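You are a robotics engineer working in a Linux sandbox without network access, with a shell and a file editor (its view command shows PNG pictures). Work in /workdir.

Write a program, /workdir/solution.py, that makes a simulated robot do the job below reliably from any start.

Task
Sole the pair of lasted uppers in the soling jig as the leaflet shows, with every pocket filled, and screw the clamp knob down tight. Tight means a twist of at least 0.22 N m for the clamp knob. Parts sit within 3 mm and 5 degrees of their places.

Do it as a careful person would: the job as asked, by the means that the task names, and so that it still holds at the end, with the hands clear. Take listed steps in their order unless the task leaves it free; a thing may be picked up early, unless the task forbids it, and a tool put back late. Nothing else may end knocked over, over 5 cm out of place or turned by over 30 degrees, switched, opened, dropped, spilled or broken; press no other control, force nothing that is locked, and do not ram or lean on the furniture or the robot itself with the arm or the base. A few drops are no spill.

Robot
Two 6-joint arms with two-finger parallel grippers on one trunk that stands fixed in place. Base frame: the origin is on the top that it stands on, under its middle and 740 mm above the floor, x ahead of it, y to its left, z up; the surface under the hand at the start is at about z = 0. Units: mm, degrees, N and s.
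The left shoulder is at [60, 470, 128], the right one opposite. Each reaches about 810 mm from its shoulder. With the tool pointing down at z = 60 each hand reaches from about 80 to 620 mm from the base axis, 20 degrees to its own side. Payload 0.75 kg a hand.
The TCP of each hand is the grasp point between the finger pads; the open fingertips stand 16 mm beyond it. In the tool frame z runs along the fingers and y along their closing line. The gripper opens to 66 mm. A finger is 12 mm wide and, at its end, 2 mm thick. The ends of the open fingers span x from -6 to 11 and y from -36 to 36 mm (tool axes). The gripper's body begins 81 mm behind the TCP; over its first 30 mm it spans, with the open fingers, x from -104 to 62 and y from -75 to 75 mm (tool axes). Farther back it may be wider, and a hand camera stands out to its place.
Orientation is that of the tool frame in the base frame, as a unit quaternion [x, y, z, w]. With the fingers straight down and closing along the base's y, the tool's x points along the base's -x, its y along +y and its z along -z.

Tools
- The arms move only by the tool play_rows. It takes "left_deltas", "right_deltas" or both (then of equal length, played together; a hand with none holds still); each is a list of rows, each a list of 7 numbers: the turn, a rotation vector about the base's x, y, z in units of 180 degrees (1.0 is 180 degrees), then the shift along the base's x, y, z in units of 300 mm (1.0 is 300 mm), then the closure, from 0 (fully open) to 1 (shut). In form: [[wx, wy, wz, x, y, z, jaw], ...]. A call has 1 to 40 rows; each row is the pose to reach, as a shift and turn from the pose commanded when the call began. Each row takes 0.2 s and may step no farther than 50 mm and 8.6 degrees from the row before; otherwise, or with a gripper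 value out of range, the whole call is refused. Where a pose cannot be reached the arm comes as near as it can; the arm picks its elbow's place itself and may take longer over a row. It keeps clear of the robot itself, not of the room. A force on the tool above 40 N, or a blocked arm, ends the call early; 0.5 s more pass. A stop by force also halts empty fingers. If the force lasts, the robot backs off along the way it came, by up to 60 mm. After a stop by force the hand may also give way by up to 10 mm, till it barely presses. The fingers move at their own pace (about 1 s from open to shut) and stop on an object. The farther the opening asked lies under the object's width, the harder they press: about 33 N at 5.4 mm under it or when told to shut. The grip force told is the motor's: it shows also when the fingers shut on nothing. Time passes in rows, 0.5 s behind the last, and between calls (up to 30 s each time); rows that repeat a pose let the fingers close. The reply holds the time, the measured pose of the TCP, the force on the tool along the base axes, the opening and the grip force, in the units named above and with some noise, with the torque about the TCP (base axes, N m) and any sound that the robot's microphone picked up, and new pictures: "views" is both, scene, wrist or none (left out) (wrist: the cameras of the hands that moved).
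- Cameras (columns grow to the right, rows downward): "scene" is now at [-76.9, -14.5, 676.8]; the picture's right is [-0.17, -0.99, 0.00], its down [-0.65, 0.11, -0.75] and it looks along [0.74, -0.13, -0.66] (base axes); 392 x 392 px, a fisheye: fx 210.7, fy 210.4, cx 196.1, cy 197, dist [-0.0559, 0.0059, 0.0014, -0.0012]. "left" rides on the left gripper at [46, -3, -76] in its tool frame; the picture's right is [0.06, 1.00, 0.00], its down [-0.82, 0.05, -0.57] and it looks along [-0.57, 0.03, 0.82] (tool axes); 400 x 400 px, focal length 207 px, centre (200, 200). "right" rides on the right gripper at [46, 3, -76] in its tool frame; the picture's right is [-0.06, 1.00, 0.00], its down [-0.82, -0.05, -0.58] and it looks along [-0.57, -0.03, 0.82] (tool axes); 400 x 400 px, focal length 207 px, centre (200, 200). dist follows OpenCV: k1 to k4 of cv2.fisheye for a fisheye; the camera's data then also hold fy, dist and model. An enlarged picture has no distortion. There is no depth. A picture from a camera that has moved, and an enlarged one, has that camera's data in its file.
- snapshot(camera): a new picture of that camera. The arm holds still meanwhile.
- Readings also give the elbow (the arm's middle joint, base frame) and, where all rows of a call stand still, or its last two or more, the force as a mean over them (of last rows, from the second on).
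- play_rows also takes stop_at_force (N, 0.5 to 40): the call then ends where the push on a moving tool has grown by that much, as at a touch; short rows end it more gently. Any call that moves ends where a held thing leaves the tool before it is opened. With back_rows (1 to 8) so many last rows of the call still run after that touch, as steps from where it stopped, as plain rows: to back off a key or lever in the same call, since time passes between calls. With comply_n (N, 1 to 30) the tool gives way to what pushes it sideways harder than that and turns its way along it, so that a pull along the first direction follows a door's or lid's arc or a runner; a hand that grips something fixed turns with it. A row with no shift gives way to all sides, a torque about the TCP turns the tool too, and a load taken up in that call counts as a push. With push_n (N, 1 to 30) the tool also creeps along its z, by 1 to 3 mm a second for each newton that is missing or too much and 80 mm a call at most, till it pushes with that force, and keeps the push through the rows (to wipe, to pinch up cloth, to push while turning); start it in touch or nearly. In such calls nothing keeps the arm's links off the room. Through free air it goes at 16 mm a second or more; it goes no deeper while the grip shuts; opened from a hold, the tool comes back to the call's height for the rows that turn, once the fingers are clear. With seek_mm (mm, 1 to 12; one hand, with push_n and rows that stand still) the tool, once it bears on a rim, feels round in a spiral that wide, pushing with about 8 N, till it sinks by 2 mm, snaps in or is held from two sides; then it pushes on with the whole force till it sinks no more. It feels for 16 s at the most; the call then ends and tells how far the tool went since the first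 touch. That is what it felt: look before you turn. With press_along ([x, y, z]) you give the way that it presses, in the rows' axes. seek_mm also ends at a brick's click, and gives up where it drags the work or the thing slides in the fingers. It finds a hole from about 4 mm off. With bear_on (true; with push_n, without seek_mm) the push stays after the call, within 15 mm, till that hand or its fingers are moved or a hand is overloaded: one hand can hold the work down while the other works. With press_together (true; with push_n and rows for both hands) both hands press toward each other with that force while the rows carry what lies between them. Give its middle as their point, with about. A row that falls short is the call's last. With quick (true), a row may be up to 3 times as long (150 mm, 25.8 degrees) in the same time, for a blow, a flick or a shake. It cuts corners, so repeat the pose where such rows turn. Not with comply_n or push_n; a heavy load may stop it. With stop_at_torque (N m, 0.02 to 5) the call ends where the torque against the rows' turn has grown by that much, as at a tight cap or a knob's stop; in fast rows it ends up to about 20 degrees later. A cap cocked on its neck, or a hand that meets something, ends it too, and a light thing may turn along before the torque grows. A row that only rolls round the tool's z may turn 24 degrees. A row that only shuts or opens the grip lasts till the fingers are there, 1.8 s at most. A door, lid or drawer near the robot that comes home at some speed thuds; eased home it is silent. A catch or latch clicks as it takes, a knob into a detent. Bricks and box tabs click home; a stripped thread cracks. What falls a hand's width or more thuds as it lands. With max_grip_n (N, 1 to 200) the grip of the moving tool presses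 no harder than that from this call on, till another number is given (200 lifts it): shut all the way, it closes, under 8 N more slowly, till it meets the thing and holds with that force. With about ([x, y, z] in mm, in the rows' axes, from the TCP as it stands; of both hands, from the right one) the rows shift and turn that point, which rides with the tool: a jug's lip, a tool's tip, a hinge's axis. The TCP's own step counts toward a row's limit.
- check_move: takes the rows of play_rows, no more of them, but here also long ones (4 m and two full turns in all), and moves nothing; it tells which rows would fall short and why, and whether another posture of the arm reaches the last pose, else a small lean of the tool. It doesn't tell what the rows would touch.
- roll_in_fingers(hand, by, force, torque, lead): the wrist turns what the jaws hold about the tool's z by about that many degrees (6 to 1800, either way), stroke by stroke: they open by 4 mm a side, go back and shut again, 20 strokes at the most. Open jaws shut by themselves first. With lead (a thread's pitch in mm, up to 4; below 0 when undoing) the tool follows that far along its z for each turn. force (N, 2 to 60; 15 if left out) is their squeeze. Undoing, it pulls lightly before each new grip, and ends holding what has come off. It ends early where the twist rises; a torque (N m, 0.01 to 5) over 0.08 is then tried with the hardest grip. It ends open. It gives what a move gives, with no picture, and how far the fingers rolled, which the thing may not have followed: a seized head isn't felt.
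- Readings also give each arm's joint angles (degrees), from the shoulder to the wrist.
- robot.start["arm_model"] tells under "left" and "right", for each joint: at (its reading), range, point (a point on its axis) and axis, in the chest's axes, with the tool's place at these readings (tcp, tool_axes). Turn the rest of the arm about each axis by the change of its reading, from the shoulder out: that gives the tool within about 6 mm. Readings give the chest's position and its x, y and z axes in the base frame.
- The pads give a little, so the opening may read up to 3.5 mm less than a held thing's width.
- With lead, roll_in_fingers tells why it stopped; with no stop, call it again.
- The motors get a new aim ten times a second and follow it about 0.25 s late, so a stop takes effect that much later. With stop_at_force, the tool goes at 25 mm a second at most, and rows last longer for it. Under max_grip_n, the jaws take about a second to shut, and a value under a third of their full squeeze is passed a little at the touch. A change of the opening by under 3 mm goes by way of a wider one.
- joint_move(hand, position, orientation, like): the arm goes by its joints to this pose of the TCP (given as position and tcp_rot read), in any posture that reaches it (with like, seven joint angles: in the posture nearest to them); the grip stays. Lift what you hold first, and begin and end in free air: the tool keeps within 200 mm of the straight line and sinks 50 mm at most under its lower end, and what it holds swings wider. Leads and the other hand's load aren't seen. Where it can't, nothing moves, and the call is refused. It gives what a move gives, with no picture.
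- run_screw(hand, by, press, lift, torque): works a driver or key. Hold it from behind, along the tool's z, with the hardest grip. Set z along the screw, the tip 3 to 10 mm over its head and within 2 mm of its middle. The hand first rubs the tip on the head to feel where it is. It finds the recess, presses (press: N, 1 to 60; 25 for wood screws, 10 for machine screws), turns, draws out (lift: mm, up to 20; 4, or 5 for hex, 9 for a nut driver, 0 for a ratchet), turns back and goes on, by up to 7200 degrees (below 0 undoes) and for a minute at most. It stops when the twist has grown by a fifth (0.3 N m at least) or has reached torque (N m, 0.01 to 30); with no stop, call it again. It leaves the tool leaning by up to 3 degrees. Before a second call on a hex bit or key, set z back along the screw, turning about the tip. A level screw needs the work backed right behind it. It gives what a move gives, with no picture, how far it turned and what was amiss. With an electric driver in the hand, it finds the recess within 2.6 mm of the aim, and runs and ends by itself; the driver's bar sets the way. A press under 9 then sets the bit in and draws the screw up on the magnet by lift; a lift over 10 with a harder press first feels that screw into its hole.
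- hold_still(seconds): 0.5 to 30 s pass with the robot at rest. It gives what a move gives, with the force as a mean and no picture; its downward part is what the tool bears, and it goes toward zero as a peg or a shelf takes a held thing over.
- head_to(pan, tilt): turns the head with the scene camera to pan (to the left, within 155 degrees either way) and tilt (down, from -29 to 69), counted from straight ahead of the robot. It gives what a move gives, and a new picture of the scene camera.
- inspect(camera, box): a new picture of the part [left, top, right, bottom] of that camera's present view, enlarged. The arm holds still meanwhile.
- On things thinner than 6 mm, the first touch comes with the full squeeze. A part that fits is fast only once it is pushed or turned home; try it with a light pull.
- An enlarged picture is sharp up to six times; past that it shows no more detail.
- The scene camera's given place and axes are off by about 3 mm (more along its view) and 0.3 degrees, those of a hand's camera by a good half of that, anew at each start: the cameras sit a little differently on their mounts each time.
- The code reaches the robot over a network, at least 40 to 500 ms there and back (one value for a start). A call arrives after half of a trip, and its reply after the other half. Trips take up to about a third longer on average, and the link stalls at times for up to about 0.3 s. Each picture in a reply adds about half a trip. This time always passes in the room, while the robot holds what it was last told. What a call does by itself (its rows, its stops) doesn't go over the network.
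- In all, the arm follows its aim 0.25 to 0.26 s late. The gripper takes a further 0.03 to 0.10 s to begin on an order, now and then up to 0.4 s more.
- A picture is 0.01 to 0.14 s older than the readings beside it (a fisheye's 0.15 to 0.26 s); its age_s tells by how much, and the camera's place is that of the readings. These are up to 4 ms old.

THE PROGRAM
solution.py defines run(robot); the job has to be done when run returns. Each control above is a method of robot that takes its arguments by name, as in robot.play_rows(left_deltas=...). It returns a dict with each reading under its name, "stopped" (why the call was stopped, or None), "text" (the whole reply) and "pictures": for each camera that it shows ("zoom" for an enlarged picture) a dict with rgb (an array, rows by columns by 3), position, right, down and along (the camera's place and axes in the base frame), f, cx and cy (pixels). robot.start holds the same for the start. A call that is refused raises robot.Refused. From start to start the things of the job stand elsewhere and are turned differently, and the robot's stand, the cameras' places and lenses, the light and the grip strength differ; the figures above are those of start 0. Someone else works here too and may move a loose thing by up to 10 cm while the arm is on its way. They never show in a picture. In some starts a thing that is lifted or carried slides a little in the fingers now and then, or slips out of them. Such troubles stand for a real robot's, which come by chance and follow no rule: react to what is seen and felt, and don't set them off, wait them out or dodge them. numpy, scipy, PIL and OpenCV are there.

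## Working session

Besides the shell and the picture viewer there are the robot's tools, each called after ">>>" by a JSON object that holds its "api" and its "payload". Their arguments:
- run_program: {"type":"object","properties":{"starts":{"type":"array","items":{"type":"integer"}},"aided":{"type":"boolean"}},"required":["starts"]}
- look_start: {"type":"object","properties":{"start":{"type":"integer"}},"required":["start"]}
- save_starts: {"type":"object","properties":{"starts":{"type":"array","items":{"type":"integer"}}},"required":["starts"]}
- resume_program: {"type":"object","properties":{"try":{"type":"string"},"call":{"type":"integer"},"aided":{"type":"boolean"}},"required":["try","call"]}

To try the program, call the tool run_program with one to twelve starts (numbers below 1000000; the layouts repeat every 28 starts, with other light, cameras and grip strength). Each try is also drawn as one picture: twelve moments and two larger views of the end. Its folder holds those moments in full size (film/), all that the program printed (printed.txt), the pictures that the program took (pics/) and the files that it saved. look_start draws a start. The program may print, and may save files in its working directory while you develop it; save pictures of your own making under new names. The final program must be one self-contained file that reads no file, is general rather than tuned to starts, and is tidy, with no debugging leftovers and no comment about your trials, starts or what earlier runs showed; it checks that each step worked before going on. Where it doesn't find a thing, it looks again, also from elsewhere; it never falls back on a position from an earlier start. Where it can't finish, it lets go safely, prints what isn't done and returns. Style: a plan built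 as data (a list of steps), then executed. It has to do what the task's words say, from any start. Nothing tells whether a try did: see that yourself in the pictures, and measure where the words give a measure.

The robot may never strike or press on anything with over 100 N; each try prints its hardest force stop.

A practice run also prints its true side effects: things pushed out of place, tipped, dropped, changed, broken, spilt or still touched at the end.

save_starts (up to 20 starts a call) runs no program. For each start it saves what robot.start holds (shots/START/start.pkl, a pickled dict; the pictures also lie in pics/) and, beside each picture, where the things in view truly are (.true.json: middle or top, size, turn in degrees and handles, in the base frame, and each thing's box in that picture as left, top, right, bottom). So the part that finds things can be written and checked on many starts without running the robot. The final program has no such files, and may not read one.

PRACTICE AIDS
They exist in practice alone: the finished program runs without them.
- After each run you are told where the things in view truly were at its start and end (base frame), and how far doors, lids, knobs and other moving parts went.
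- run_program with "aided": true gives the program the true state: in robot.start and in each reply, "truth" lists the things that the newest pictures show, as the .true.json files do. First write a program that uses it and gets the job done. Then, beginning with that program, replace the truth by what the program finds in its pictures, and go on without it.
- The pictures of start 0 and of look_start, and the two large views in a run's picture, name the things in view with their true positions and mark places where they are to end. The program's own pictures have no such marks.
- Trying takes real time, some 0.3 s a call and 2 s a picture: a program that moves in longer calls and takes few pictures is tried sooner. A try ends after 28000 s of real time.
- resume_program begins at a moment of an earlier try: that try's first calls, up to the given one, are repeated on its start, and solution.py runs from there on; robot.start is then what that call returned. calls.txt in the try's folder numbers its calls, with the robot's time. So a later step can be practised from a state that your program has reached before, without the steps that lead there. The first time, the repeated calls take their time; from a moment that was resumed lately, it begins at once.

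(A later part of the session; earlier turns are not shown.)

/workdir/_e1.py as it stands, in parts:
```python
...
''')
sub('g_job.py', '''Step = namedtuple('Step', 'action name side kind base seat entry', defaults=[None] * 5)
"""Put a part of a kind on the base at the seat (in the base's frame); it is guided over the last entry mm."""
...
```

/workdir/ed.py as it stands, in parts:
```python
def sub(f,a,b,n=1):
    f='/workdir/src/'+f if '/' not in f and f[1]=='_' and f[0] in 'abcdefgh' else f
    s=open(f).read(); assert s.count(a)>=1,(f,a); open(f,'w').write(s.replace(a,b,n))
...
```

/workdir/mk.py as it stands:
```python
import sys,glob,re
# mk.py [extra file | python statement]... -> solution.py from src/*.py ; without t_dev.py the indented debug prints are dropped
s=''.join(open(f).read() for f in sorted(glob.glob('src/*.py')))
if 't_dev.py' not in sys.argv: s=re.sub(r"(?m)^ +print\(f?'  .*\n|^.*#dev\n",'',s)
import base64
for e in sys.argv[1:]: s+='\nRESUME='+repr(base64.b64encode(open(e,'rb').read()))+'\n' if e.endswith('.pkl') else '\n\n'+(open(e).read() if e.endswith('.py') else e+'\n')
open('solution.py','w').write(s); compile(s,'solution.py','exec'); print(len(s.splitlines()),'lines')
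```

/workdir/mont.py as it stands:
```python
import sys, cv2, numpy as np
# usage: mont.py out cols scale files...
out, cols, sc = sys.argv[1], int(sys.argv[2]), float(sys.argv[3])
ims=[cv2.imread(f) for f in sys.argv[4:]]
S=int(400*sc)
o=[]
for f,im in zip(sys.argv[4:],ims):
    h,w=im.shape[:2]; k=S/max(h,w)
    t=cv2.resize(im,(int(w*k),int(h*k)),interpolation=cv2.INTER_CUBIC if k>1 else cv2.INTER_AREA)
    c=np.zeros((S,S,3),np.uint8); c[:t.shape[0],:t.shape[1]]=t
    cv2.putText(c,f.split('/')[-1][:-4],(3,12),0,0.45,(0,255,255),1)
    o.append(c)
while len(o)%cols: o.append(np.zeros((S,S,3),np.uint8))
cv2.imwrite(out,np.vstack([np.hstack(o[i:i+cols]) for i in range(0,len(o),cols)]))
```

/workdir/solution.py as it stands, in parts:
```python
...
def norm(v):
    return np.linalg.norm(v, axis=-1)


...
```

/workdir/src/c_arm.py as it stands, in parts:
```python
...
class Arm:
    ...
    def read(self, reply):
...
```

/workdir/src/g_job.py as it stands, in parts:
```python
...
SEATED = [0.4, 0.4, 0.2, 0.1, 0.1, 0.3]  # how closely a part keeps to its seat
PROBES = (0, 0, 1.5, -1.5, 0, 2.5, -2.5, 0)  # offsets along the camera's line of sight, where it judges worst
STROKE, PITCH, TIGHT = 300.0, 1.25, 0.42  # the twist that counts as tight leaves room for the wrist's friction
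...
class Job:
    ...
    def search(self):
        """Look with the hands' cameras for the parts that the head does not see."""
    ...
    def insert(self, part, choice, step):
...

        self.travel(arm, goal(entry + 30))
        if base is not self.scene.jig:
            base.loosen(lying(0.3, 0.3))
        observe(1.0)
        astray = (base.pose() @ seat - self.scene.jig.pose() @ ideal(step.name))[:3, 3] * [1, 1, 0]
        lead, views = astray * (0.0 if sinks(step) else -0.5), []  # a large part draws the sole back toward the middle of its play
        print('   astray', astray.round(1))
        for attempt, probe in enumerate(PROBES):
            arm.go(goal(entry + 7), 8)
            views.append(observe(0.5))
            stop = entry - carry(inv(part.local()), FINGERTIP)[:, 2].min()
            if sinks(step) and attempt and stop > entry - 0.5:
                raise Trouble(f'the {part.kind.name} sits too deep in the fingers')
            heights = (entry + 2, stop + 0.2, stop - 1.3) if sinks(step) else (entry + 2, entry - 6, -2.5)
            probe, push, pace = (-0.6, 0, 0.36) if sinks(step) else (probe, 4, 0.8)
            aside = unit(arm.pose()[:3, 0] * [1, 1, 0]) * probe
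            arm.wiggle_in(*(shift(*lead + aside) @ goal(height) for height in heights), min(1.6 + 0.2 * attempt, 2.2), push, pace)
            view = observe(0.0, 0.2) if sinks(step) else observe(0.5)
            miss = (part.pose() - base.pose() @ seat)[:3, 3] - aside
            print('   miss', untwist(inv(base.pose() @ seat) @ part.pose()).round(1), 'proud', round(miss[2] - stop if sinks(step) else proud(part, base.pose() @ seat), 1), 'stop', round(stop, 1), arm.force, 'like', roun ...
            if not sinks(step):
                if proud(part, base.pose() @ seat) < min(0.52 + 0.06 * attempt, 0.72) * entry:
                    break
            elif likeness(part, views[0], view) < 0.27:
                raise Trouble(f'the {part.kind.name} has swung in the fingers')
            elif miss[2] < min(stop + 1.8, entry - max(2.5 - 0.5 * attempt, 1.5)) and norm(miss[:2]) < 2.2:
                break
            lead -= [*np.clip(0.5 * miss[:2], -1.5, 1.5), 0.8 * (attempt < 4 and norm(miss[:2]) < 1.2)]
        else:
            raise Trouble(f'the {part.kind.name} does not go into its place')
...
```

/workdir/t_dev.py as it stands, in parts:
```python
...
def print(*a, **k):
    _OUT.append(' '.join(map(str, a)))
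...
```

```bash
cd /workdir && python - <<'E'
import glob,re,collections
C=collections.defaultdict(collections.Counter)
for f in sorted(glob.glob('runs/04[0157]_*/out.txt')):
    for blk in open(f).read().split('\n== ')[1:]:
        name=blk.split(' call ')[0].split()[-1]; n=blk.count('   miss ')
        if n: C[name][str(n)+('x' if re.search(r'\n[a-z ]+: ',blk.replace('\n  found: ','')) else '')]+=1
for k,v in C.items(): print(k,sorted(v.items()))
E
cat ed.py
```

```text
outsole [('1', 74), ('2', 4)]
midsole [('1', 67), ('2', 10), ('3', 1)]
shank [('1', 69), ('1x', 5), ('2', 7), ('2x', 1), ('3', 1), ('4', 1)]
light [('1', 59), ('1x', 11), ('2', 4), ('3', 2), ('8x', 2)]
pad [('1', 181), ('1x', 11), ('2', 24), ('2x', 1), ('3', 6), ('3x', 1), ('4', 3), ('4x', 1), ('7', 2), ('8x', 2)]
upper [('1', 60), ('1x', 2), ('2', 15), ('2x', 1), ('3', 1)]
cap [('1', 58), ('2', 14), ('3', 1), ('4', 3)]
bar [('1', 35), ('2', 2), ('5', 1)]
knob [('1', 23), ('1x', 1), ('2', 9), ('3', 4), ('4', 1), ('5', 1)]
def sub(f,a,b,n=1):
    f='/workdir/src/'+f if '/' not in f and f[1]=='_' and f[0] in 'abcdefgh' else f
    s=open(f).read(); assert s.count(a)>=1,(f,a); open(f,'w').write(s.replace(a,b,n))
def between(f,a,b,new):
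    f='/workdir/src/'+f if '/' not in f and f[1]=='_' and f[0] in 'abcdefgh' else f
    s=open(f).read(); i=s.index(a); j=s.index(b,i) if b else len(s); open(f,'w').write(s[:i]+new+s[j:])
```

```bash
cd /workdir && python - <<'E'
import glob,re,collections,numpy as np
C=collections.defaultdict(list)
for f in sorted(glob.glob('runs/04[0157]_*/out.txt')+glob.glob('runs/038_*/out.txt')):
    for blk in open(f).read().split('\n== ')[1:]:
        name=blk.split(' call ')[0].split()[-1]; m=re.findall(r'miss \[(.*?)\]',blk)
        if m and 'rests' in blk: C[name].append(round(float(np.hypot(*map(float,m[-1].split()[:2]))),1))
for k,v in C.items(): print(k,len(v),sorted(v)[-8:])
E
```

```text
outsole 102 [0.8, 0.8, 0.9, 0.9, 0.9, 0.9, 1.3, 2.7]
midsole 102 [1.6, 1.6, 1.7, 1.7, 1.8, 2.2, 2.2, 3.6]
upper 99 [2.1, 2.2, 2.3, 2.3, 2.4, 2.4, 2.7, 2.7]
cap 96 [1.7, 1.8, 1.9, 1.9, 2.0, 2.0, 2.0, 2.9]
bar 48 [1.8, 1.9, 2.1, 2.2, 2.4, 2.4, 2.5, 2.7]
knob 48 [1.4, 1.4, 1.4, 1.4, 1.4, 1.6, 1.6, 2.3]
```

```bash
cd /workdir && python - <<'E'
from ed import *
sub('g_job.py',"PROBES = (0, 0, 1.5, -1.5, 0, 2.5, -2.5, 0)  # offsets along the camera's line of sight, where it judges worst",
 "PROBES = (0, 0, -1.5, 1.5, 0), (0, -1.5, 1.5, -2.5, 2.5)  # offsets along the camera's line of sight, where it judges worst")
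sub('g_job.py',"enumerate(PROBES):","enumerate(PROBES[self.mishaps % 2]):")
sub('g_job.py',"0.72) * entry:","0.72) * entry and norm((miss + aside)[:2]) < 3:")
E
python mk.py && diff solution.py solution_046.txt; python -c "
import runpy; d=runpy.run_path('solution.py'); print('loads', len(d['PLAN']))"; grep -n "print(\|open(\|pickle\|truth" solution.py; cp -r src src_052; cp solution.py solution_052.txt
```

```text
1960 lines
1426c1426
< PROBES = (0, 0, -1.5, 1.5, 0), (0, -1.5, 1.5, -2.5, 2.5)  # offsets along the camera's line of sight, where it judges worst
---
> PROBES = (0, 0, 1.5, -1.5, 0, 2.5, -2.5, 0)  # offsets along the camera's line of sight, where it judges worst
1747c1747
<         for attempt, probe in enumerate(PROBES[self.mishaps % 2]):
---
>         for attempt, probe in enumerate(PROBES):
1760c1760
<                 if proud(part, base.pose() @ seat) < min(0.52 + 0.06 * attempt, 0.72) * entry and norm((miss + aside)[:2]) < 3:
---
>                 if proud(part, base.pose() @ seat) < min(0.52 + 0.06 * attempt, 0.72) * entry:
loads 24
1949:                print(f'{step.name}: {trouble}')
1957:            print('Not done:', ', '.join(step.name for step in PLAN[number:-1]))
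```

>>> {"api": "run_program", "payload": {"starts": [48,49,50,51,52,53,54,55,97,98,99,100]}}

```text
start 48: the program ran to its end; ended at 2054 s after 747 calls; force stops 0; side effects: none; picture: runs/052_start48/film.png
truly, at the start (base frame, mm): left outsole middle [387.0, 129.0, 5.0], turned 12.0 degrees; left midsole middle [399.0, 275.0, 11.0], turned 20.0 degrees; lasted left upper middle [222.0, 375.0, 41.0], turned -74.0 degrees; cushion pad middle [313.0, 394.0, 5.0], turned 119.0 degrees; arch shank middle [256.0, 119.0, 5.0], turned 87.0 degrees; press cap middle [205.0, 181.0, 9.0], turned -17.0 degrees; right outsole middle [379.0, -275.0, 5.0], turned -6.0 degrees; right midsole middle [397.0, -366.0, 11.0], turned 0.0 degrees; lasted right upper middle [476.0, -526.0, 41.0], turned -155.0 degrees; press cap middle [142.0, -196.0, 9.0], turned -57.0 degrees; press bar middle [573.0, -410.0, 6.0], turned -176.0 degrees; clamp knob middle [142.0, -281.0, 9.0], turned -63.0 degrees; soling leaflet middle [589.0, -84.0, 133.0], turned -91.0 degrees
truly, at the end (base frame, mm): left midsole middle [361.0, -9.0, 27.0], turned 0.0 degrees; lasted left upper middle [360.0, -10.0, 73.0], turned 0.0 degrees; cushion pad middle [402.0, -1.0, 27.0], turned -149.0 degrees; cushion pad middle [307.0, -8.0, 27.0], turned -35.0 degrees; press cap middle [317.0, -8.0, 116.0], turned 178.0 degrees; right outsole middle [363.0, -130.0, 16.0], turned 0.0 degrees; right midsole middle [363.0, -130.0, 27.0], turned 0.0 degrees; lasted right upper middle [363.0, -130.0, 73.0], turned 0.0 degrees; press cap middle [320.0, -130.0, 115.0], turned -180.0 degrees; press bar middle [319.0, -70.0, 131.0], turned -90.0 degrees; clamp knob middle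 [318.0, -70.0, 146.0], turned 108.0 degrees
left outsole: the left outsole is not where it should be
right arch shank: the arch shank does not go into its place
right arch shank: the arch shank has swung in the fingers
right arch shank: the arch shank has swung in the fingers
right arch shank: the arch shank has swung in the fingers
right arch shank: the arch shank has swung in the fingers

start 49: the program ran to its end; ended at 1363 s after 512 calls; force stops 0; side effects: none; picture: runs/052_start49/film.png
truly, at the start (base frame, mm): left outsole middle [436.0, 165.0, 5.0], turned -5.0 degrees; left midsole middle [588.0, 327.0, 11.0], turned 106.0 degrees; lasted left upper middle [307.0, 461.0, 41.0], turned -105.0 degrees; cushion pad middle [354.0, 231.0, 5.0], turned 152.0 degrees; cushion pad middle [236.0, 290.0, 5.0], turned -132.0 degrees; cushion pad middle [330.0, 337.0, 5.0], turned 119.0 degrees; heel light middle [258.0, -45.0, 5.0], turned -121.0 degrees; arch shank middle [283.0, 252.0, 5.0], turned -113.0 degrees; press cap middle [157.0, 71.0, 9.0], turned -153.0 degrees; right outsole middle [420.0, -220.0, 5.0], turned -7.0 degrees; right midsole middle [445.0, -312.0, 11.0], turned 5.0 degrees; lasted right upper middle [443.0, -460.0, 41.0], turned -80.0 degrees; cushion pad middle [234.0, -183.0, 5.0], turned 166.0 degrees; heel light middle [203.0, -127.0, 5.0], turned -34.0 degrees; arch shank middle [572.0, -301.0, 5.0], turned -31.0 degrees; press cap middle [200.0, -293.0, 9.0], turned 152.0 degrees
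truly, at the end (base frame, mm): left outsole middle [413.0, 40.0, 16.0], turned 0.0 degrees; left midsole middle [412.0, 40.0, 27.0], turned 0.0 degrees; lasted left upper middle [412.0, 39.0, 73.0], turned 0.0 degrees; cushion pad middle [452.0, 26.0, 27.0], turned -155.0 degrees; cushion pad middle [452.0, 49.0, 27.0], turned -14.0 degrees; cushion pad middle [359.0, 41.0, 27.0], turned -139.0 degrees; arch shank middle [417.0, 41.0, 27.0], turned 0.0 degrees; press cap middle [369.0, 40.0, 116.0], turned 0.0 degrees; right outsole middle [413.0, -81.0, 16.0], turned 0.0 degrees; right midsole middle [413.0, -81.0, 27.0], turned 1.0 degrees; lasted right upper middle [414.0, -81.0, 73.0], turned 0.0 degrees; press cap middle [371.0, -82.0, 115.0], turned 1.0 degrees; press bar middle [369.0, -21.0, 131.0], turned -90.0 degrees; clamp knob middle [368.0, -20.0, 146.0], turned -150.0 degrees

start 50: the program ran to its end; ended at 1440 s after 536 calls; force stops 0; side effects: none; picture: runs/052_start50/film.png
truly, at the start (base frame, mm): left outsole middle [437.0, 174.0, 5.0], turned 0.0 degrees; left midsole middle [565.0, 324.0, 11.0], turned 174.0 degrees; lasted left upper middle [554.0, 410.0, 41.0], turned 175.0 degrees; cushion pad middle [292.0, -197.0, 5.0], turned 33.0 degrees; cushion pad middle [461.0, 116.0, 5.0], turned -3.0 degrees; cushion pad middle [254.0, 76.0, 5.0], turned 176.0 degrees; heel light middle [297.0, 185.0, 5.0], turned -132.0 degrees; arch shank middle [248.0, 179.0, 5.0], turned 22.0 degrees; press cap middle [345.0, 456.0, 9.0], turned 89.0 degrees; right outsole middle [227.0, -304.0, 5.0], turned -138.0 degrees; right midsole middle [408.0, -306.0, 11.0], turned 151.0 degrees; lasted right upper middle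 [484.0, -421.0, 41.0], turned -5.0 degrees; cushion pad middle [366.0, -176.0, 5.0], turned -168.0 degrees; heel light middle [644.0, -309.0, 5.0], turned 173.0 degrees; arch shank middle [340.0, -421.0, 5.0], turned 56.0 degrees; press cap middle [170.0, 12.0, 9.0], turned -2.0 degrees
truly, at the end (base frame, mm): left outsole middle [413.0, 41.0, 16.0], turned 0.0 degrees; left midsole middle [413.0, 41.0, 27.0], turned 0.0 degrees; lasted left upper middle [413.0, 40.0, 73.0], turned 0.0 degrees; heel light middle [384.0, 42.0, 26.0], turned -180.0 degrees; arch shank middle [417.0, 42.0, 26.0], turned -180.0 degrees; press cap middle [369.0, 41.0, 115.0], turned -180.0 degrees; right outsole middle [413.0, -80.0, 16.0], turned 0.0 degrees; right midsole middle [413.0, -80.0, 27.0], turned 0.0 degrees; lasted right upper middle [413.0, -79.0, 73.0], turned 0.0 degrees; press cap middle [370.0, -80.0, 116.0], turned 1.0 degrees; press bar middle [368.0, -20.0, 131.0], turned 91.0 degrees; clamp knob middle [368.0, -20.0, 146.0], turned -128.0 degrees

start 51: the program ran to its end; ended at 1460 s after 537 calls; force stops 0; side effects: none; picture: runs/052_start51/film.png
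truly, at the start (base frame, mm): left outsole middle [421.0, 168.0, 5.0], turned -172.0 degrees; left midsole middle [427.0, 270.0, 11.0], turned 10.0 degrees; lasted left upper middle [492.0, 438.0, 41.0], turned 74.0 degrees; cushion pad middle [291.0, -55.0, 5.0], turned -52.0 degrees; cushion pad middle [220.0, 382.0, 5.0], turned -18.0 degrees; arch shank middle [297.0, 411.0, 5.0], turned 45.0 degrees; press cap middle [239.0, 129.0, 9.0], turned -4.0 degrees; right outsole middle [410.0, -215.0, 5.0], turned 168.0 degrees; right midsole middle [515.0, -349.0, 11.0], turned -32.0 degrees; lasted right upper middle [399.0, -515.0, 41.0], turned -7.0 degrees; cushion pad middle [324.0, -393.0, 5.0], turned 173.0 degrees; cushion pad middle [296.0, -353.0, 5.0], turned 74.0 degrees; heel light middle [245.0, -251.0, 5.0], turned -80.0 degrees; arch shank middle [141.0, -365.0, 5.0], turned -122.0 degrees; press cap middle [95.0, 31.0, 9.0], turned -111.0 degrees; press bar middle [654.0, -441.0, 6.0], turned 90.0 degrees
truly, at the end (base frame, mm): left outsole middle [412.0, 41.0, 16.0], turned 0.0 degrees; left midsole middle [412.0, 41.0, 27.0], turned 1.0 degrees; lasted left upper middle [411.0, 41.0, 73.0], turned 1.0 degrees; arch shank middle [416.0, 42.0, 26.0], turned -179.0 degrees; press cap middle [367.0, 41.0, 115.0], turned -179.0 degrees; right outsole middle [412.0, -80.0, 16.0], turned 0.0 degrees; right midsole middle [413.0, -80.0, 27.0], turned 0.0 degrees; lasted right upper middle [413.0, -79.0, 73.0], turned 0.0 degrees; press cap middle [369.0, -80.0, 116.0], turned 1.0 degrees; press bar middle [368.0, -20.0, 131.0], turned 90.0 degrees; clamp knob middle [369.0, -20.0, 146.0], turned -56.0 degrees
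left outsole: the left outsole is not where it should be

start 52: the program ran to its end; ended at 1479 s after 597 calls; force stops 0; side effects: none; picture: runs/052_start52/film.png
truly, at the start (base frame, mm): left outsole middle [430.0, 178.0, 5.0], turned -1.0 degrees; left midsole middle [432.0, 310.0, 11.0], turned 124.0 degrees; lasted left upper middle [267.0, 470.0, 41.0], turned -36.0 degrees; cushion pad middle [267.0, 217.0, 5.0], turned -132.0 degrees; cushion pad middle [177.0, 240.0, 5.0], turned -95.0 degrees; press cap middle [150.0, -212.0, 9.0], turned 107.0 degrees; right outsole middle [380.0, -210.0, 5.0], turned -11.0 degrees; right midsole middle [452.0, -350.0, 11.0], turned 6.0 degrees; lasted right upper middle [498.0, -474.0, 41.0], turned 35.0 degrees; cushion pad middle [243.0, 50.0, 5.0], turned -163.0 degrees; cushion pad middle [283.0, -387.0, 5.0], turned -56.0 degrees; heel light middle [229.0, -88.0, 5.0], turned -128.0 degrees; press cap middle [259.0, 130.0, 9.0], turned -60.0 degrees; press bar middle [637.0, -332.0, 6.0], turned -92.0 degrees; clamp knob middle [135.0, 119.0, 9.0], turned 151.0 degrees; soling leaflet middle [643.0, -10.0, 133.0], turned -89.0 degrees
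truly, at the end (base frame, mm): left outsole middle [412.0, 42.0, 16.0], turned 0.0 degrees; left midsole middle [411.0, 41.0, 27.0], turned 0.0 degrees; lasted left upper middle [411.0, 41.0, 73.0], turned 0.0 degrees; press cap middle [371.0, -80.0, 115.0], turned -180.0 degrees; right midsole middle [413.0, -80.0, 27.0], turned -1.0 degrees; lasted right upper middle [414.0, -80.0, 73.0], turned -1.0 degrees; press cap middle [368.0, 42.0, 116.0], turned -180.0 degrees; press bar middle [369.0, -20.0, 131.0], turned -90.0 degrees; clamp knob middle [369.0, -20.0, 146.0], turned -157.0 degrees
left upper: the lasted left upper is not down in its place

start 53: the program ran to its end; ended at 1798 s after 616 calls; force stops 0; side effects: none; picture: runs/052_start53/film.png
truly, at the start (base frame, mm): left outsole middle [318.0, 233.0, 5.0], turned -12.0 degrees; left midsole middle [437.0, 446.0, 11.0], turned -173.0 degrees; lasted left upper middle [327.0, 358.0, 41.0], turned -1.0 degrees; cushion pad middle [435.0, 219.0, 5.0], turned 158.0 degrees; cushion pad middle [204.0, 196.0, 5.0], turned 26.0 degrees; heel light middle [201.0, 332.0, 5.0], turned 15.0 degrees; press cap middle [94.0, 179.0, 9.0], turned -10.0 degrees; right outsole middle [342.0, -170.0, 5.0], turned -2.0 degrees; right midsole middle [423.0, -259.0, 11.0], turned -2.0 degrees; lasted right upper middle [580.0, -347.0, 41.0], turned -6.0 degrees; cushion pad middle [198.0, 14.0, 5.0], turned -169.0 degrees; cushion pad middle [244.0, -254.0, 5.0], turned -113.0 degrees; heel light middle [295.0, -228.0, 5.0], turned 84.0 degrees; press cap middle [216.0, -100.0, 9.0], turned 13.0 degrees; press bar middle [284.0, -420.0, 6.0], turned -58.0 degrees; clamp knob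 middle [51.0, -84.0, 9.0], turned 39.0 degrees
truly, at the end (base frame, mm): left outsole middle [363.0, 91.0, 16.0], turned 0.0 degrees; left midsole middle [363.0, 90.0, 27.0], turned 1.0 degrees; lasted left upper middle [363.0, 90.0, 73.0], turned 1.0 degrees; cushion pad middle [403.0, 99.0, 27.0], turned 29.0 degrees; arch shank middle [368.0, 91.0, 27.0], turned 1.0 degrees; press cap middle [320.0, 90.0, 116.0], turned 0.0 degrees; right outsole middle [363.0, -30.0, 16.0], turned 0.0 degrees; right midsole middle [363.0, -30.0, 27.0], turned 0.0 degrees; lasted right upper middle [362.0, -29.0, 73.0], turned 0.0 degrees; press cap middle [319.0, -31.0, 115.0], turned 1.0 degrees; press bar middle [319.0, 30.0, 131.0], turned -90.0 degrees; clamp knob middle [318.0, 30.0, 146.0], turned -107.0 degrees; left cavity frame middle [388.0, -789.0, 14.0], turned -90.0 degrees
right midsole: the right midsole is not where it should be

start 54: the program ran to its end; ended at 1445 s after 729 calls; force stops 0; side effects: none; picture: runs/052_start54/film.png
truly, at the start (base frame, mm): left outsole middle [410.0, 197.0, 5.0], turned -3.0 degrees; left midsole middle [395.0, 293.0, 11.0], turned -12.0 degrees; lasted left upper middle [527.0, 435.0, 41.0], turned -94.0 degrees; cushion pad middle [353.0, 411.0, 5.0], turned -70.0 degrees; cushion pad middle [275.0, 286.0, 5.0], turned -109.0 degrees; arch shank middle [282.0, 480.0, 5.0], turned 51.0 degrees; press cap middle [80.0, 204.0, 9.0], turned 162.0 degrees; right outsole middle [407.0, -231.0, 5.0], turned 2.0 degrees; right midsole middle [460.0, -321.0, 11.0], turned -5.0 degrees; lasted right upper middle [459.0, -458.0, 41.0], turned -98.0 degrees; cushion pad middle [266.0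, -313.0, 5.0], turned 112.0 degrees; heel light middle [247.0, -393.0, 5.0], turned -125.0 degrees; arch shank middle [174.0, -231.0, 5.0], turned -108.0 degrees; press cap middle [155.0, -12.0, 9.0], turned -15.0 degrees; press bar middle [594.0, -373.0, 6.0], turned -76.0 degrees; clamp knob middle [115.0, -182.0, 9.0], turned -50.0 degrees
truly, at the end (base frame, mm): left midsole middle [413.0, 40.0, 27.0], turned 1.0 degrees; lasted left upper middle [412.0, 40.0, 73.0], turned 1.0 degrees; cushion pad middle [359.0, 40.0, 26.0], turned 46.0 degrees; cushion pad middle [453.0, 49.0, 26.0], turned -46.0 degrees; press cap middle [368.0, 40.0, 115.0], turned 1.0 degrees; right outsole middle [413.0, -81.0, 16.0], turned 0.0 degrees; right midsole middle [413.0, -80.0, 27.0], turned 0.0 degrees; lasted right upper middle [413.0, -80.0, 73.0], turned 0.0 degrees; press cap middle [370.0, -80.0, 116.0], turned -178.0 degrees; press bar middle [368.0, -20.0, 131.0], turned 91.0 degrees; clamp knob middle [369.0, -20.0, 146.0], turned 112.0 degrees
left arch shank: the arch shank is not where it should be

start 55: the program ran to its end; ended at 1680 s after 618 calls; force stops 0; side effects: none; picture: runs/052_start55/film.png
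truly, at the start (base frame, mm): left outsole middle [409.0, 187.0, 5.0], turned 2.0 degrees; left midsole middle [463.0, 270.0, 11.0], turned -2.0 degrees; lasted left upper middle [482.0, 384.0, 41.0], turned -154.0 degrees; cushion pad middle [277.0, 116.0, 5.0], turned 42.0 degrees; cushion pad middle [374.0, 340.0, 5.0], turned -12.0 degrees; heel light middle [136.0, 111.0, 5.0], turned -69.0 degrees; arch shank middle [220.0, 242.0, 5.0], turned 96.0 degrees; press cap middle [284.0, 236.0, 9.0], turned 161.0 degrees; right outsole middle [423.0, -204.0, 5.0], turned -1.0 degrees; right midsole middle [449.0, -441.0, 11.0], turned 88.0 degrees; lasted right upper middle [66.0, -176.0, 41.0], turned -65.0 degrees; cushion pad middle [577.0, -401.0, 5.0], turned 14.0 degrees; cushion pad middle [306.0, -378.0, 5.0], turned 107.0 degrees; cushion pad middle [328.0, -421.0, 5.0], turned -30.0 degrees; heel light middle [238.0, -326.0, 5.0], turned -170.0 degrees; arch shank middle [203.0, -417.0, 5.0], turned -126.0 degrees
truly, at the end (base frame, mm): left midsole middle [412.0, 40.0, 27.0], turned 0.0 degrees; lasted left upper middle [412.0, 40.0, 73.0], turned 0.0 degrees; cushion pad middle [452.0, 49.0, 26.0], turned 149.0 degrees; press cap middle [367.0, 40.0, 115.0], turned 1.0 degrees; right outsole middle [412.0, -80.0, 16.0], turned 0.0 degrees; right midsole middle [412.0, -80.0, 27.0], turned 0.0 degrees; lasted right upper middle [412.0, -80.0, 73.0], turned 0.0 degrees; press bar middle [368.0, -20.0, 131.0], turned 90.0 degrees; clamp knob middle [369.0, -20.0, 146.0], turned 155.0 degrees
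right arch shank: the arch shank does not go into its place

start 97: the program ran to its end; ended at 1478 s after 945 calls; force stops 0; side effects: none; picture: runs/052_start97/film.png
truly, at the start (base frame, mm): left outsole middle [441.0, 166.0, 5.0], turned -6.0 degrees; left midsole middle [145.0, 333.0, 11.0], turned -150.0 degrees; lasted left upper middle [610.0, 380.0, 41.0], turned 90.0 degrees; cushion pad middle [498.0, 249.0, 5.0], turned 31.0 degrees; cushion pad middle [237.0, 96.0, 5.0], turned 78.0 degrees; cushion pad middle [323.0, 190.0, 5.0], turned -132.0 degrees; arch shank middle [374.0, 332.0, 5.0], turned 152.0 degrees; press cap middle [220.0, -59.0, 9.0], turned 5.0 degrees; right outsole middle [629.0, -354.0, 5.0], turned 112.0 degrees; right midsole middle [431.0, -285.0, 11.0], turned 2.0 degrees; lasted right upper middle [490.0, -456.0, 41.0], turned 69.0 degrees; cushion pad middle [219.0, -256.0, 5.0], turned -173.0 degrees; cushion pad middle [378.0, -405.0, 5.0], turned -149.0 degrees; cushion pad middle [405.0, -448.0, 5.0], turned 98.0 degrees; heel light middle [141.0, -78.0, 5.0], turned 78.0 degrees; arch shank middle [118.0, -181.0, 5.0], turned -113.0 degrees
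truly, at the end (base frame, mm): left midsole middle [413.0, 40.0, 27.0], turned 0.0 degrees; lasted left upper middle [412.0, 40.0, 73.0], turned 0.0 degrees; press cap middle [369.0, 41.0, 116.0], turned 0.0 degrees; right outsole middle [412.0, -80.0, 16.0], turned 0.0 degrees; right midsole middle [413.0, -80.0, 27.0], turned 0.0 degrees; lasted right upper middle [413.0, -79.0, 73.0], turned 0.0 degrees; press bar middle [368.0, -21.0, 131.0], turned 90.0 degrees; clamp knob middle [372.0, -28.0, 154.0], turned 140.0 degrees
left midsole: the move ended early: the arm fell short
left midsole: the move ended early: stopped in row 4 (left hand): the held thing left the tool; the commanded pose is now the measured one
left arch shank: the arch shank is not where it should be
tightening: the clamp knob is not where it should be
tightening: the clamp knob is not where it should be
tightening: the clamp knob is not where it should be
tightening: the clamp knob is not where it should be
tightening: the clamp knob is not where it should be
tightening: the clamp knob is not where it should be
tightening: the clamp knob is not where it should be
tightening: the clamp knob is not where it should be
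Not done: tightening, checking the clamp

start 98: the program ran to its end; ended at 1575 s after 542 calls; force stops 0; side effects: none; picture: runs/052_start98/film.png
truly, at the start (base frame, mm): left outsole middle [264.0, 153.0, 5.0], turned 167.0 degrees; left midsole middle [471.0, 277.0, 11.0], turned -21.0 degrees; lasted left upper middle [203.0, 326.0, 41.0], turned 179.0 degrees; cushion pad middle [273.0, 48.0, 5.0], turned 29.0 degrees; cushion pad middle [312.0, 467.0, 5.0], turned 56.0 degrees; cushion pad middle [313.0, 236.0, 5.0], turned 140.0 degrees; heel light middle [140.0, 180.0, 5.0], turned -89.0 degrees; arch shank middle [396.0, 185.0, 5.0], turned -175.0 degrees; press cap middle [324.0, 350.0, 9.0], turned 104.0 degrees; right outsole middle [344.0, -217.0, 5.0], turned -1.0 degrees; right midsole middle [417.0, -313.0, 11.0], turned -1.0 degrees; lasted right upper middle [183.0, -317.0, 41.0], turned 158.0 degrees; cushion pad middle [551.0, -258.0, 5.0], turned -165.0 degrees; cushion pad middle [412.0, -157.0, 5.0], turned 29.0 degrees; heel light middle [571.0, -478.0, 5.0], turned 26.0 degrees; arch shank middle [213.0, -418.0, 5.0], turned 24.0 degrees
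truly, at the end (base frame, mm): left outsole middle [412.0, 40.0, 16.0], turned 0.0 degrees; left midsole middle [412.0, 40.0, 27.0], turned 0.0 degrees; lasted left upper middle [411.0, 39.0, 73.0], turned 0.0 degrees; cushion pad middle [358.0, 41.0, 27.0], turned 150.0 degrees; cushion pad middle [451.0, 49.0, 27.0], turned -86.0 degrees; arch shank middle [416.0, 41.0, 27.0], turned 180.0 degrees; press cap middle [367.0, 40.0, 116.0], turned 0.0 degrees; right outsole middle [412.0, -81.0, 16.0], turned 0.0 degrees; right midsole middle [412.0, -81.0, 27.0], turned 0.0 degrees; lasted right upper middle [411.0, -81.0, 73.0], turned -1.0 degrees; press cap middle [369.0, -81.0, 115.0], turned -180.0 degrees; press bar middle [369.0, -20.0, 131.0], turned -89.0 degrees; clamp knob middle [368.0, -20.0, 146.0], turned 131.0 degrees

start 99: the program ran to its end; ended at 1389 s after 533 calls; force stops 0; side effects: none; picture: runs/052_start99/film.png
truly, at the start (base frame, mm): left outsole middle [380.0, 157.0, 5.0], turned 2.0 degrees; left midsole middle [538.0, 305.0, 11.0], turned 163.0 degrees; lasted left upper middle [385.0, 471.0, 41.0], turned 130.0 degrees; cushion pad middle [314.0, -172.0, 5.0], turned -25.0 degrees; cushion pad middle [292.0, 224.0, 5.0], turned 5.0 degrees; heel light middle [243.0, -61.0, 5.0], turned 40.0 degrees; arch shank middle [199.0, 214.0, 5.0], turned 107.0 degrees; press cap middle [359.0, 258.0, 9.0], turned -123.0 degrees; right outsole middle [437.0, -214.0, 5.0], turned 0.0 degrees; right midsole middle [425.0, -305.0, 11.0], turned -4.0 degrees; lasted right upper middle [461.0, -445.0, 41.0], turned 128.0 degrees; cushion pad middle [297.0, -330.0, 5.0], turned -136.0 degrees; cushion pad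 middle [328.0, -468.0, 5.0], turned -120.0 degrees; heel light middle [168.0, -266.0, 5.0], turned 80.0 degrees; arch shank middle [284.0, -399.0, 5.0], turned 89.0 degrees; press cap middle [198.0, -334.0, 9.0], turned -51.0 degrees
truly, at the end (base frame, mm): left outsole middle [412.0, 41.0, 16.0], turned 0.0 degrees; left midsole middle [411.0, 41.0, 27.0], turned 0.0 degrees; lasted left upper middle [410.0, 41.0, 73.0], turned 1.0 degrees; cushion pad middle [357.0, 42.0, 26.0], turned -116.0 degrees; press cap middle [366.0, 41.0, 115.0], turned -178.0 degrees; right outsole middle [413.0, -81.0, 16.0], turned 0.0 degrees; right midsole middle [413.0, -80.0, 27.0], turned 1.0 degrees; lasted right upper middle [413.0, -81.0, 73.0], turned 1.0 degrees; press cap middle [369.0, -83.0, 116.0], turned -178.0 degrees; press bar middle [368.0, -19.0, 131.0], turned 91.0 degrees; clamp knob middle [369.0, -20.0, 146.0], turned -131.0 degrees

start 100: the program ran to its end; ended at 1493 s after 559 calls; force stops 0; side effects: none; picture: runs/052_start100/film.png
truly, at the start (base frame, mm): left outsole middle [369.0, 214.0, 5.0], turned -1.0 degrees; left midsole middle [529.0, 328.0, 11.0], turned 87.0 degrees; lasted left upper middle [244.0, 507.0, 41.0], turned -171.0 degrees; cushion pad middle [169.0, 137.0, 5.0], turned -136.0 degrees; heel light middle [257.0, 313.0, 5.0], turned 98.0 degrees; arch shank middle [266.0, 399.0, 5.0], turned 149.0 degrees; press cap middle [237.0, 203.0, 9.0], turned 83.0 degrees; right outsole middle [339.0, -169.0, 5.0], turned -4.0 degrees; right midsole middle [400.0, -293.0, 11.0], turned 16.0 degrees; lasted right upper middle [314.0, -422.0, 41.0], turned 20.0 degrees; cushion pad middle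 [220.0, -36.0, 5.0], turned 123.0 degrees; heel light middle [168.0, 8.0, 5.0], turned -147.0 degrees; arch shank middle [191.0, -351.0, 5.0], turned 47.0 degrees; press cap middle [65.0, -217.0, 9.0], turned -94.0 degrees; press bar middle [592.0, -327.0, 6.0], turned 112.0 degrees; clamp knob middle [107.0, 179.0, 9.0], turned 56.0 degrees
truly, at the end (base frame, mm): left outsole middle [362.0, 90.0, 16.0], turned 0.0 degrees; left midsole middle [362.0, 90.0, 27.0], turned 0.0 degrees; lasted left upper middle [361.0, 90.0, 73.0], turned 0.0 degrees; cushion pad middle [307.0, 91.0, 27.0], turned -62.0 degrees; heel light middle [333.0, 91.0, 27.0], turned 180.0 degrees; arch shank middle [366.0, 91.0, 27.0], turned 0.0 degrees; press cap middle [317.0, 90.0, 116.0], turned 1.0 degrees; right midsole middle [363.0, -31.0, 27.0], turned 0.0 degrees; lasted right upper middle [363.0, -31.0, 73.0], turned 0.0 degrees; press cap middle [319.0, -32.0, 115.0], turned 1.0 degrees; press bar middle [319.0, 30.0, 131.0], turned -90.0 degrees; clamp knob middle [318.0, 30.0, 146.0], turned 180.0 degrees; left cavity frame middle [388.0, -789.0, 14.0], turned -90.0 degrees
```

```bash
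cd /workdir; ls runs/052_start97/pics | wc -l; ls runs/052_start97/pics | grep png | tr '\n' ' ' | tail -c 3800; echo; awk '{printf "%s:%s:%s ", $1,$2,substr($4,1,4)}' runs/052_start97/calls.txt | tr ' ' '\n' | sed -n 690,800p | tr '\n' ' '
```

```text
466
000_left.png 000_right.png 000_scene.png 003_scene.png 004_zoom.png 005_zoom.png 006_zoom.png 007_zoom.png 008_zoom.png 009_zoom.png 012_left.png 014_left.png 017_left.png 020_left.png 023_left.png 028_right.png 030_right.png 033_right.png 035_right.png 038_right.png 042_left.png 045_left.png 051_left.png 053_left.png 056_left.png 059_left.png 063_right.png 065_right.png 075_right.png 077_right.png 080_right.png 084_right.png 179_left.png 185_scene.png 186_zoom.png 187_zoom.png 188_zoom.png 189_zoom.png 190_zoom.png 191_zoom.png 195_left.png 198_left.png 202_left.png 326_left.png 328_left.png 337_scene.png 338_zoom.png 339_zoom.png 340_zoom.png 341_zoom.png 342_zoom.png 343_zoom.png 347_left.png 350_left.png 353_left.png 477_left.png 479_left.png 490_left.png 492_left.png 498_left.png 500_left.png 503_left.png 506_left.png 509_right.png 511_right.png 518_right.png 520_right.png 522_right.png 525_right.png 529_left.png 531_left.png 534_scene.png 535_zoom.png 536_zoom.png 537_zoom.png 538_zoom.png 539_zoom.png 540_zoom.png 542_left.png 544_left.png 547_left.png 549_left.png 551_left.png 553_left.png 559_left.png 561_left.png 564_left.png 572_right.png 574_right.png 582_right.png 584_right.png 586_right.png 595_left.png 597_left.png 603_left.png 605_left.png 607_left.png 616_right.png 618_right.png 623_right.png 625_right.png 627_right.png 629_right.png 632_right.png 640_left.png 642_left.png 654_left.png 656_left.png 659_left.png 667_left.png 669_left.png 675_left.png 677_left.png 681_left.png 688_left.png 690_left.png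 695_left.png 697_left.png 700_left.png 710_right.png 712_right.png 719_right.png 721_right.png 723_right.png 730_right.png 732_right.png 737_right.png 739_right.png 742_right.png 749_right.png 751_right.png 756_right.png 758_right.png 760_right.png 769_left.png 771_left.png 776_left.png 778_left.png 780_left.png 785_left.png 788_right.png 790_right.png 796_right.png 798_right.png 800_right.png 804_right.png 808_left.png 810_left.png 815_left.png 817_left.png 819_left.png 823_left.png 827_right.png 829_right.png 834_right.png 836_right.png 838_right.png 842_right.png 844_right.png 846_right.png 854_right.png 856_right.png 860_right.png 864_right.png 867_right.png 869_right.png 877_right.png 879_right.png 882_right.png 886_right.png 888_right.png 889_right.png 897_right.png 898_right.png 907_right.png 908_right.png 919_right.png 922_scene.png 923_zoom.png 924_zoom.png 925_zoom.png 926_zoom.png 927_zoom.png 928_zoom.png 930_right.png 933_scene.png 934_zoom.png 935_zoom.png 936_zoom.png 937_zoom.png 938_zoom.png 939_zoom.png 941_right.png 944_scene.png 945_zoom.png 946_zoom.png 947_zoom.png 948_zoom.png 949_zoom.png 950_zoom.png 952_right.png 955_scene.png 956_zoom.png 957_zoom.png 958_zoom.png 959_zoom.png 960_zoom.png 961_zoom.png 963_right.png 966_scene.png 967_zoom.png 968_zoom.png 969_zoom.png 970_zoom.png 971_zoom.png 972_zoom.png 974_right.png 977_scene.png 978_zoom.png 979_zoom.png 980_zoom.png 981_zoom.png 982_zoom.png 983_zoom.png 985_right.png 988_scene.png 989_zoom.png 990_zoom.png 991_zoom.png 992_zoom.png 993_zoom.png 994_zoom.png 996_right.png 
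690:809.7:play 691:811.1:play 692:814.9:play 693:815.0:snap 694:817.8:play 695:818.0:snap 696:826.3:play 697:826.4:snap 698:829.2:play 699:830.5:play 700:831.5:play 701:836.4:play 702:837.6:play 703:843.2:play 704:843.3:snap 705:845.0:play 706:845.1:snap 707:846.7:play 708:848.0:play 709:849.4:play 710:854.8:play 711:854.9:snap 712:858.2:play 713:858.3:snap 714:867.9:play 715:868.0:snap 716:869.6:play 717:870.8:play 718:872.1:play 719:876.7:play 720:878.0:play 721:883.6:play 722:887.7:play 723:887.9:snap 724:889.6:play 725:889.8:snap 726:892.0:play 727:893.1:play 728:894.7:play 729:899.9:play 730:900.0:snap 731:904.3:play 732:904.4:snap 733:911.6:play 734:911.7:snap 735:915.1:play 736:916.8:play 737:918.1:play 738:918.2:snap 739:925.4:play 740:929.6:play 741:929.7:snap 742:931.1:play 743:931.2:snap 744:933.2:play 745:934.3:play 746:935.7:play 747:944.6:play 748:945.8:play 749:946.0:snap 750:951.7:play 751:951.8:snap 752:959.6:play 753:959.7:snap 754:961.9:play 755:963.7:play 756:965.0:play 757:965.1:snap 758:972.8:play 759:979.5:play 760:979.6:snap 761:981.0:play 762:981.1:snap 763:983.1:play 764:984.1:play 765:985.5:play 766:989.3:play 767:989.4:snap 768:991.9:play 769:992.0:snap 770:1000.0:play 771:1000.1:snap 772:1002.8:play 773:1004.4:play 774:1005.6:play 775:1005.8:snap 776:1013.2:play 777:1017.8:play 778:1017.9:snap 779:1019.5:play 780:1019.6:snap 781:1021.5:play 782:1022.5:play 783:1023.9:play 784:1027.8:play 785:1028.0:snap 786:1030.7:play 787:1030.8:snap 788:1038.9:play 789:1039.0:snap 790:1040.9:play 791:1042.5:play 792:1043.9:play 793:1044.0:snap 794:1049.1:play 795:1049.2:snap 796:1051.6:play 797:1051.7:snap 798:1052.8:play 799:1054.2:play 800:1055.5:play 
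```

```bash
cd /workdir && awk '{printf "%s:%s:%s ", $1,$2,substr($4,1,4)}' runs/052_start97/calls.txt | tr ' ' '\n' | sed -n 800,872p | tr '\n' ' '; P=runs/052_start97/pics; python mont.py /tmp/m.png 5 1 $(for n in 836 838 842 844 846 854 856 860 864 867 869 877 879 882 886 888 897 907 908 919; do echo $P/${n}_right.png; done)
```

```text
800:1055.5:play 801:1056.7:play 802:1057.9:play 803:1059.4:play 804:1067.0:play 805:1067.1:snap 806:1069.8:play 807:1069.9:snap 808:1083.1:play 809:1084.2:play 810:1084.2:snap 811:1091.2:play 812:1092.8:play 813:1094.2:play 814:1094.3:snap 815:1109.1:play 816:1111.0:play 817:1111.1:snap 818:1113.5:play 819:1113.6:snap 820:1115.5:play 821:1116.6:play 822:1117.6:play 823:1119.2:play 824:1120.3:play 825:1121.7:play 826:1127.0:play 827:1127.2:snap 828:1135.6:play 829:1135.7:snap 830:1148.4:play 831:1148.5:snap 832:1156.4:play 833:1158.1:play 834:1159.4:play 835:1159.5:snap 836:1163.0:play 837:1163.1:snap 838:1168.9:snap 839:1183.4:play 840:1185.0:play 841:1193.7:play 842:1196.4:play 843:1197.5:play 844:1206.1:play 845:1207.3:play 846:1207.6:snap 847:1213.6:snap 848:1224.8:play 849:1225.9:play 850:1234.5:play 851:1237.1:play 852:1238.4:play 853:1247.0:play 854:1248.3:play 855:1248.4:snap 856:1253.6:snap 857:1266.1:play 858:1267.2:play 859:1268.4:play 860:1269.5:play 861:1278.1:play 862:1281.0:play 863:1282.0:play 864:1290.6:play 865:1291.9:play 866:1292.0:snap 867:1298.8:play 868:1305.8:play 869:1307.0:head 870:1307.2:insp 871:1307.3:insp 872:1307.5:insp 
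```

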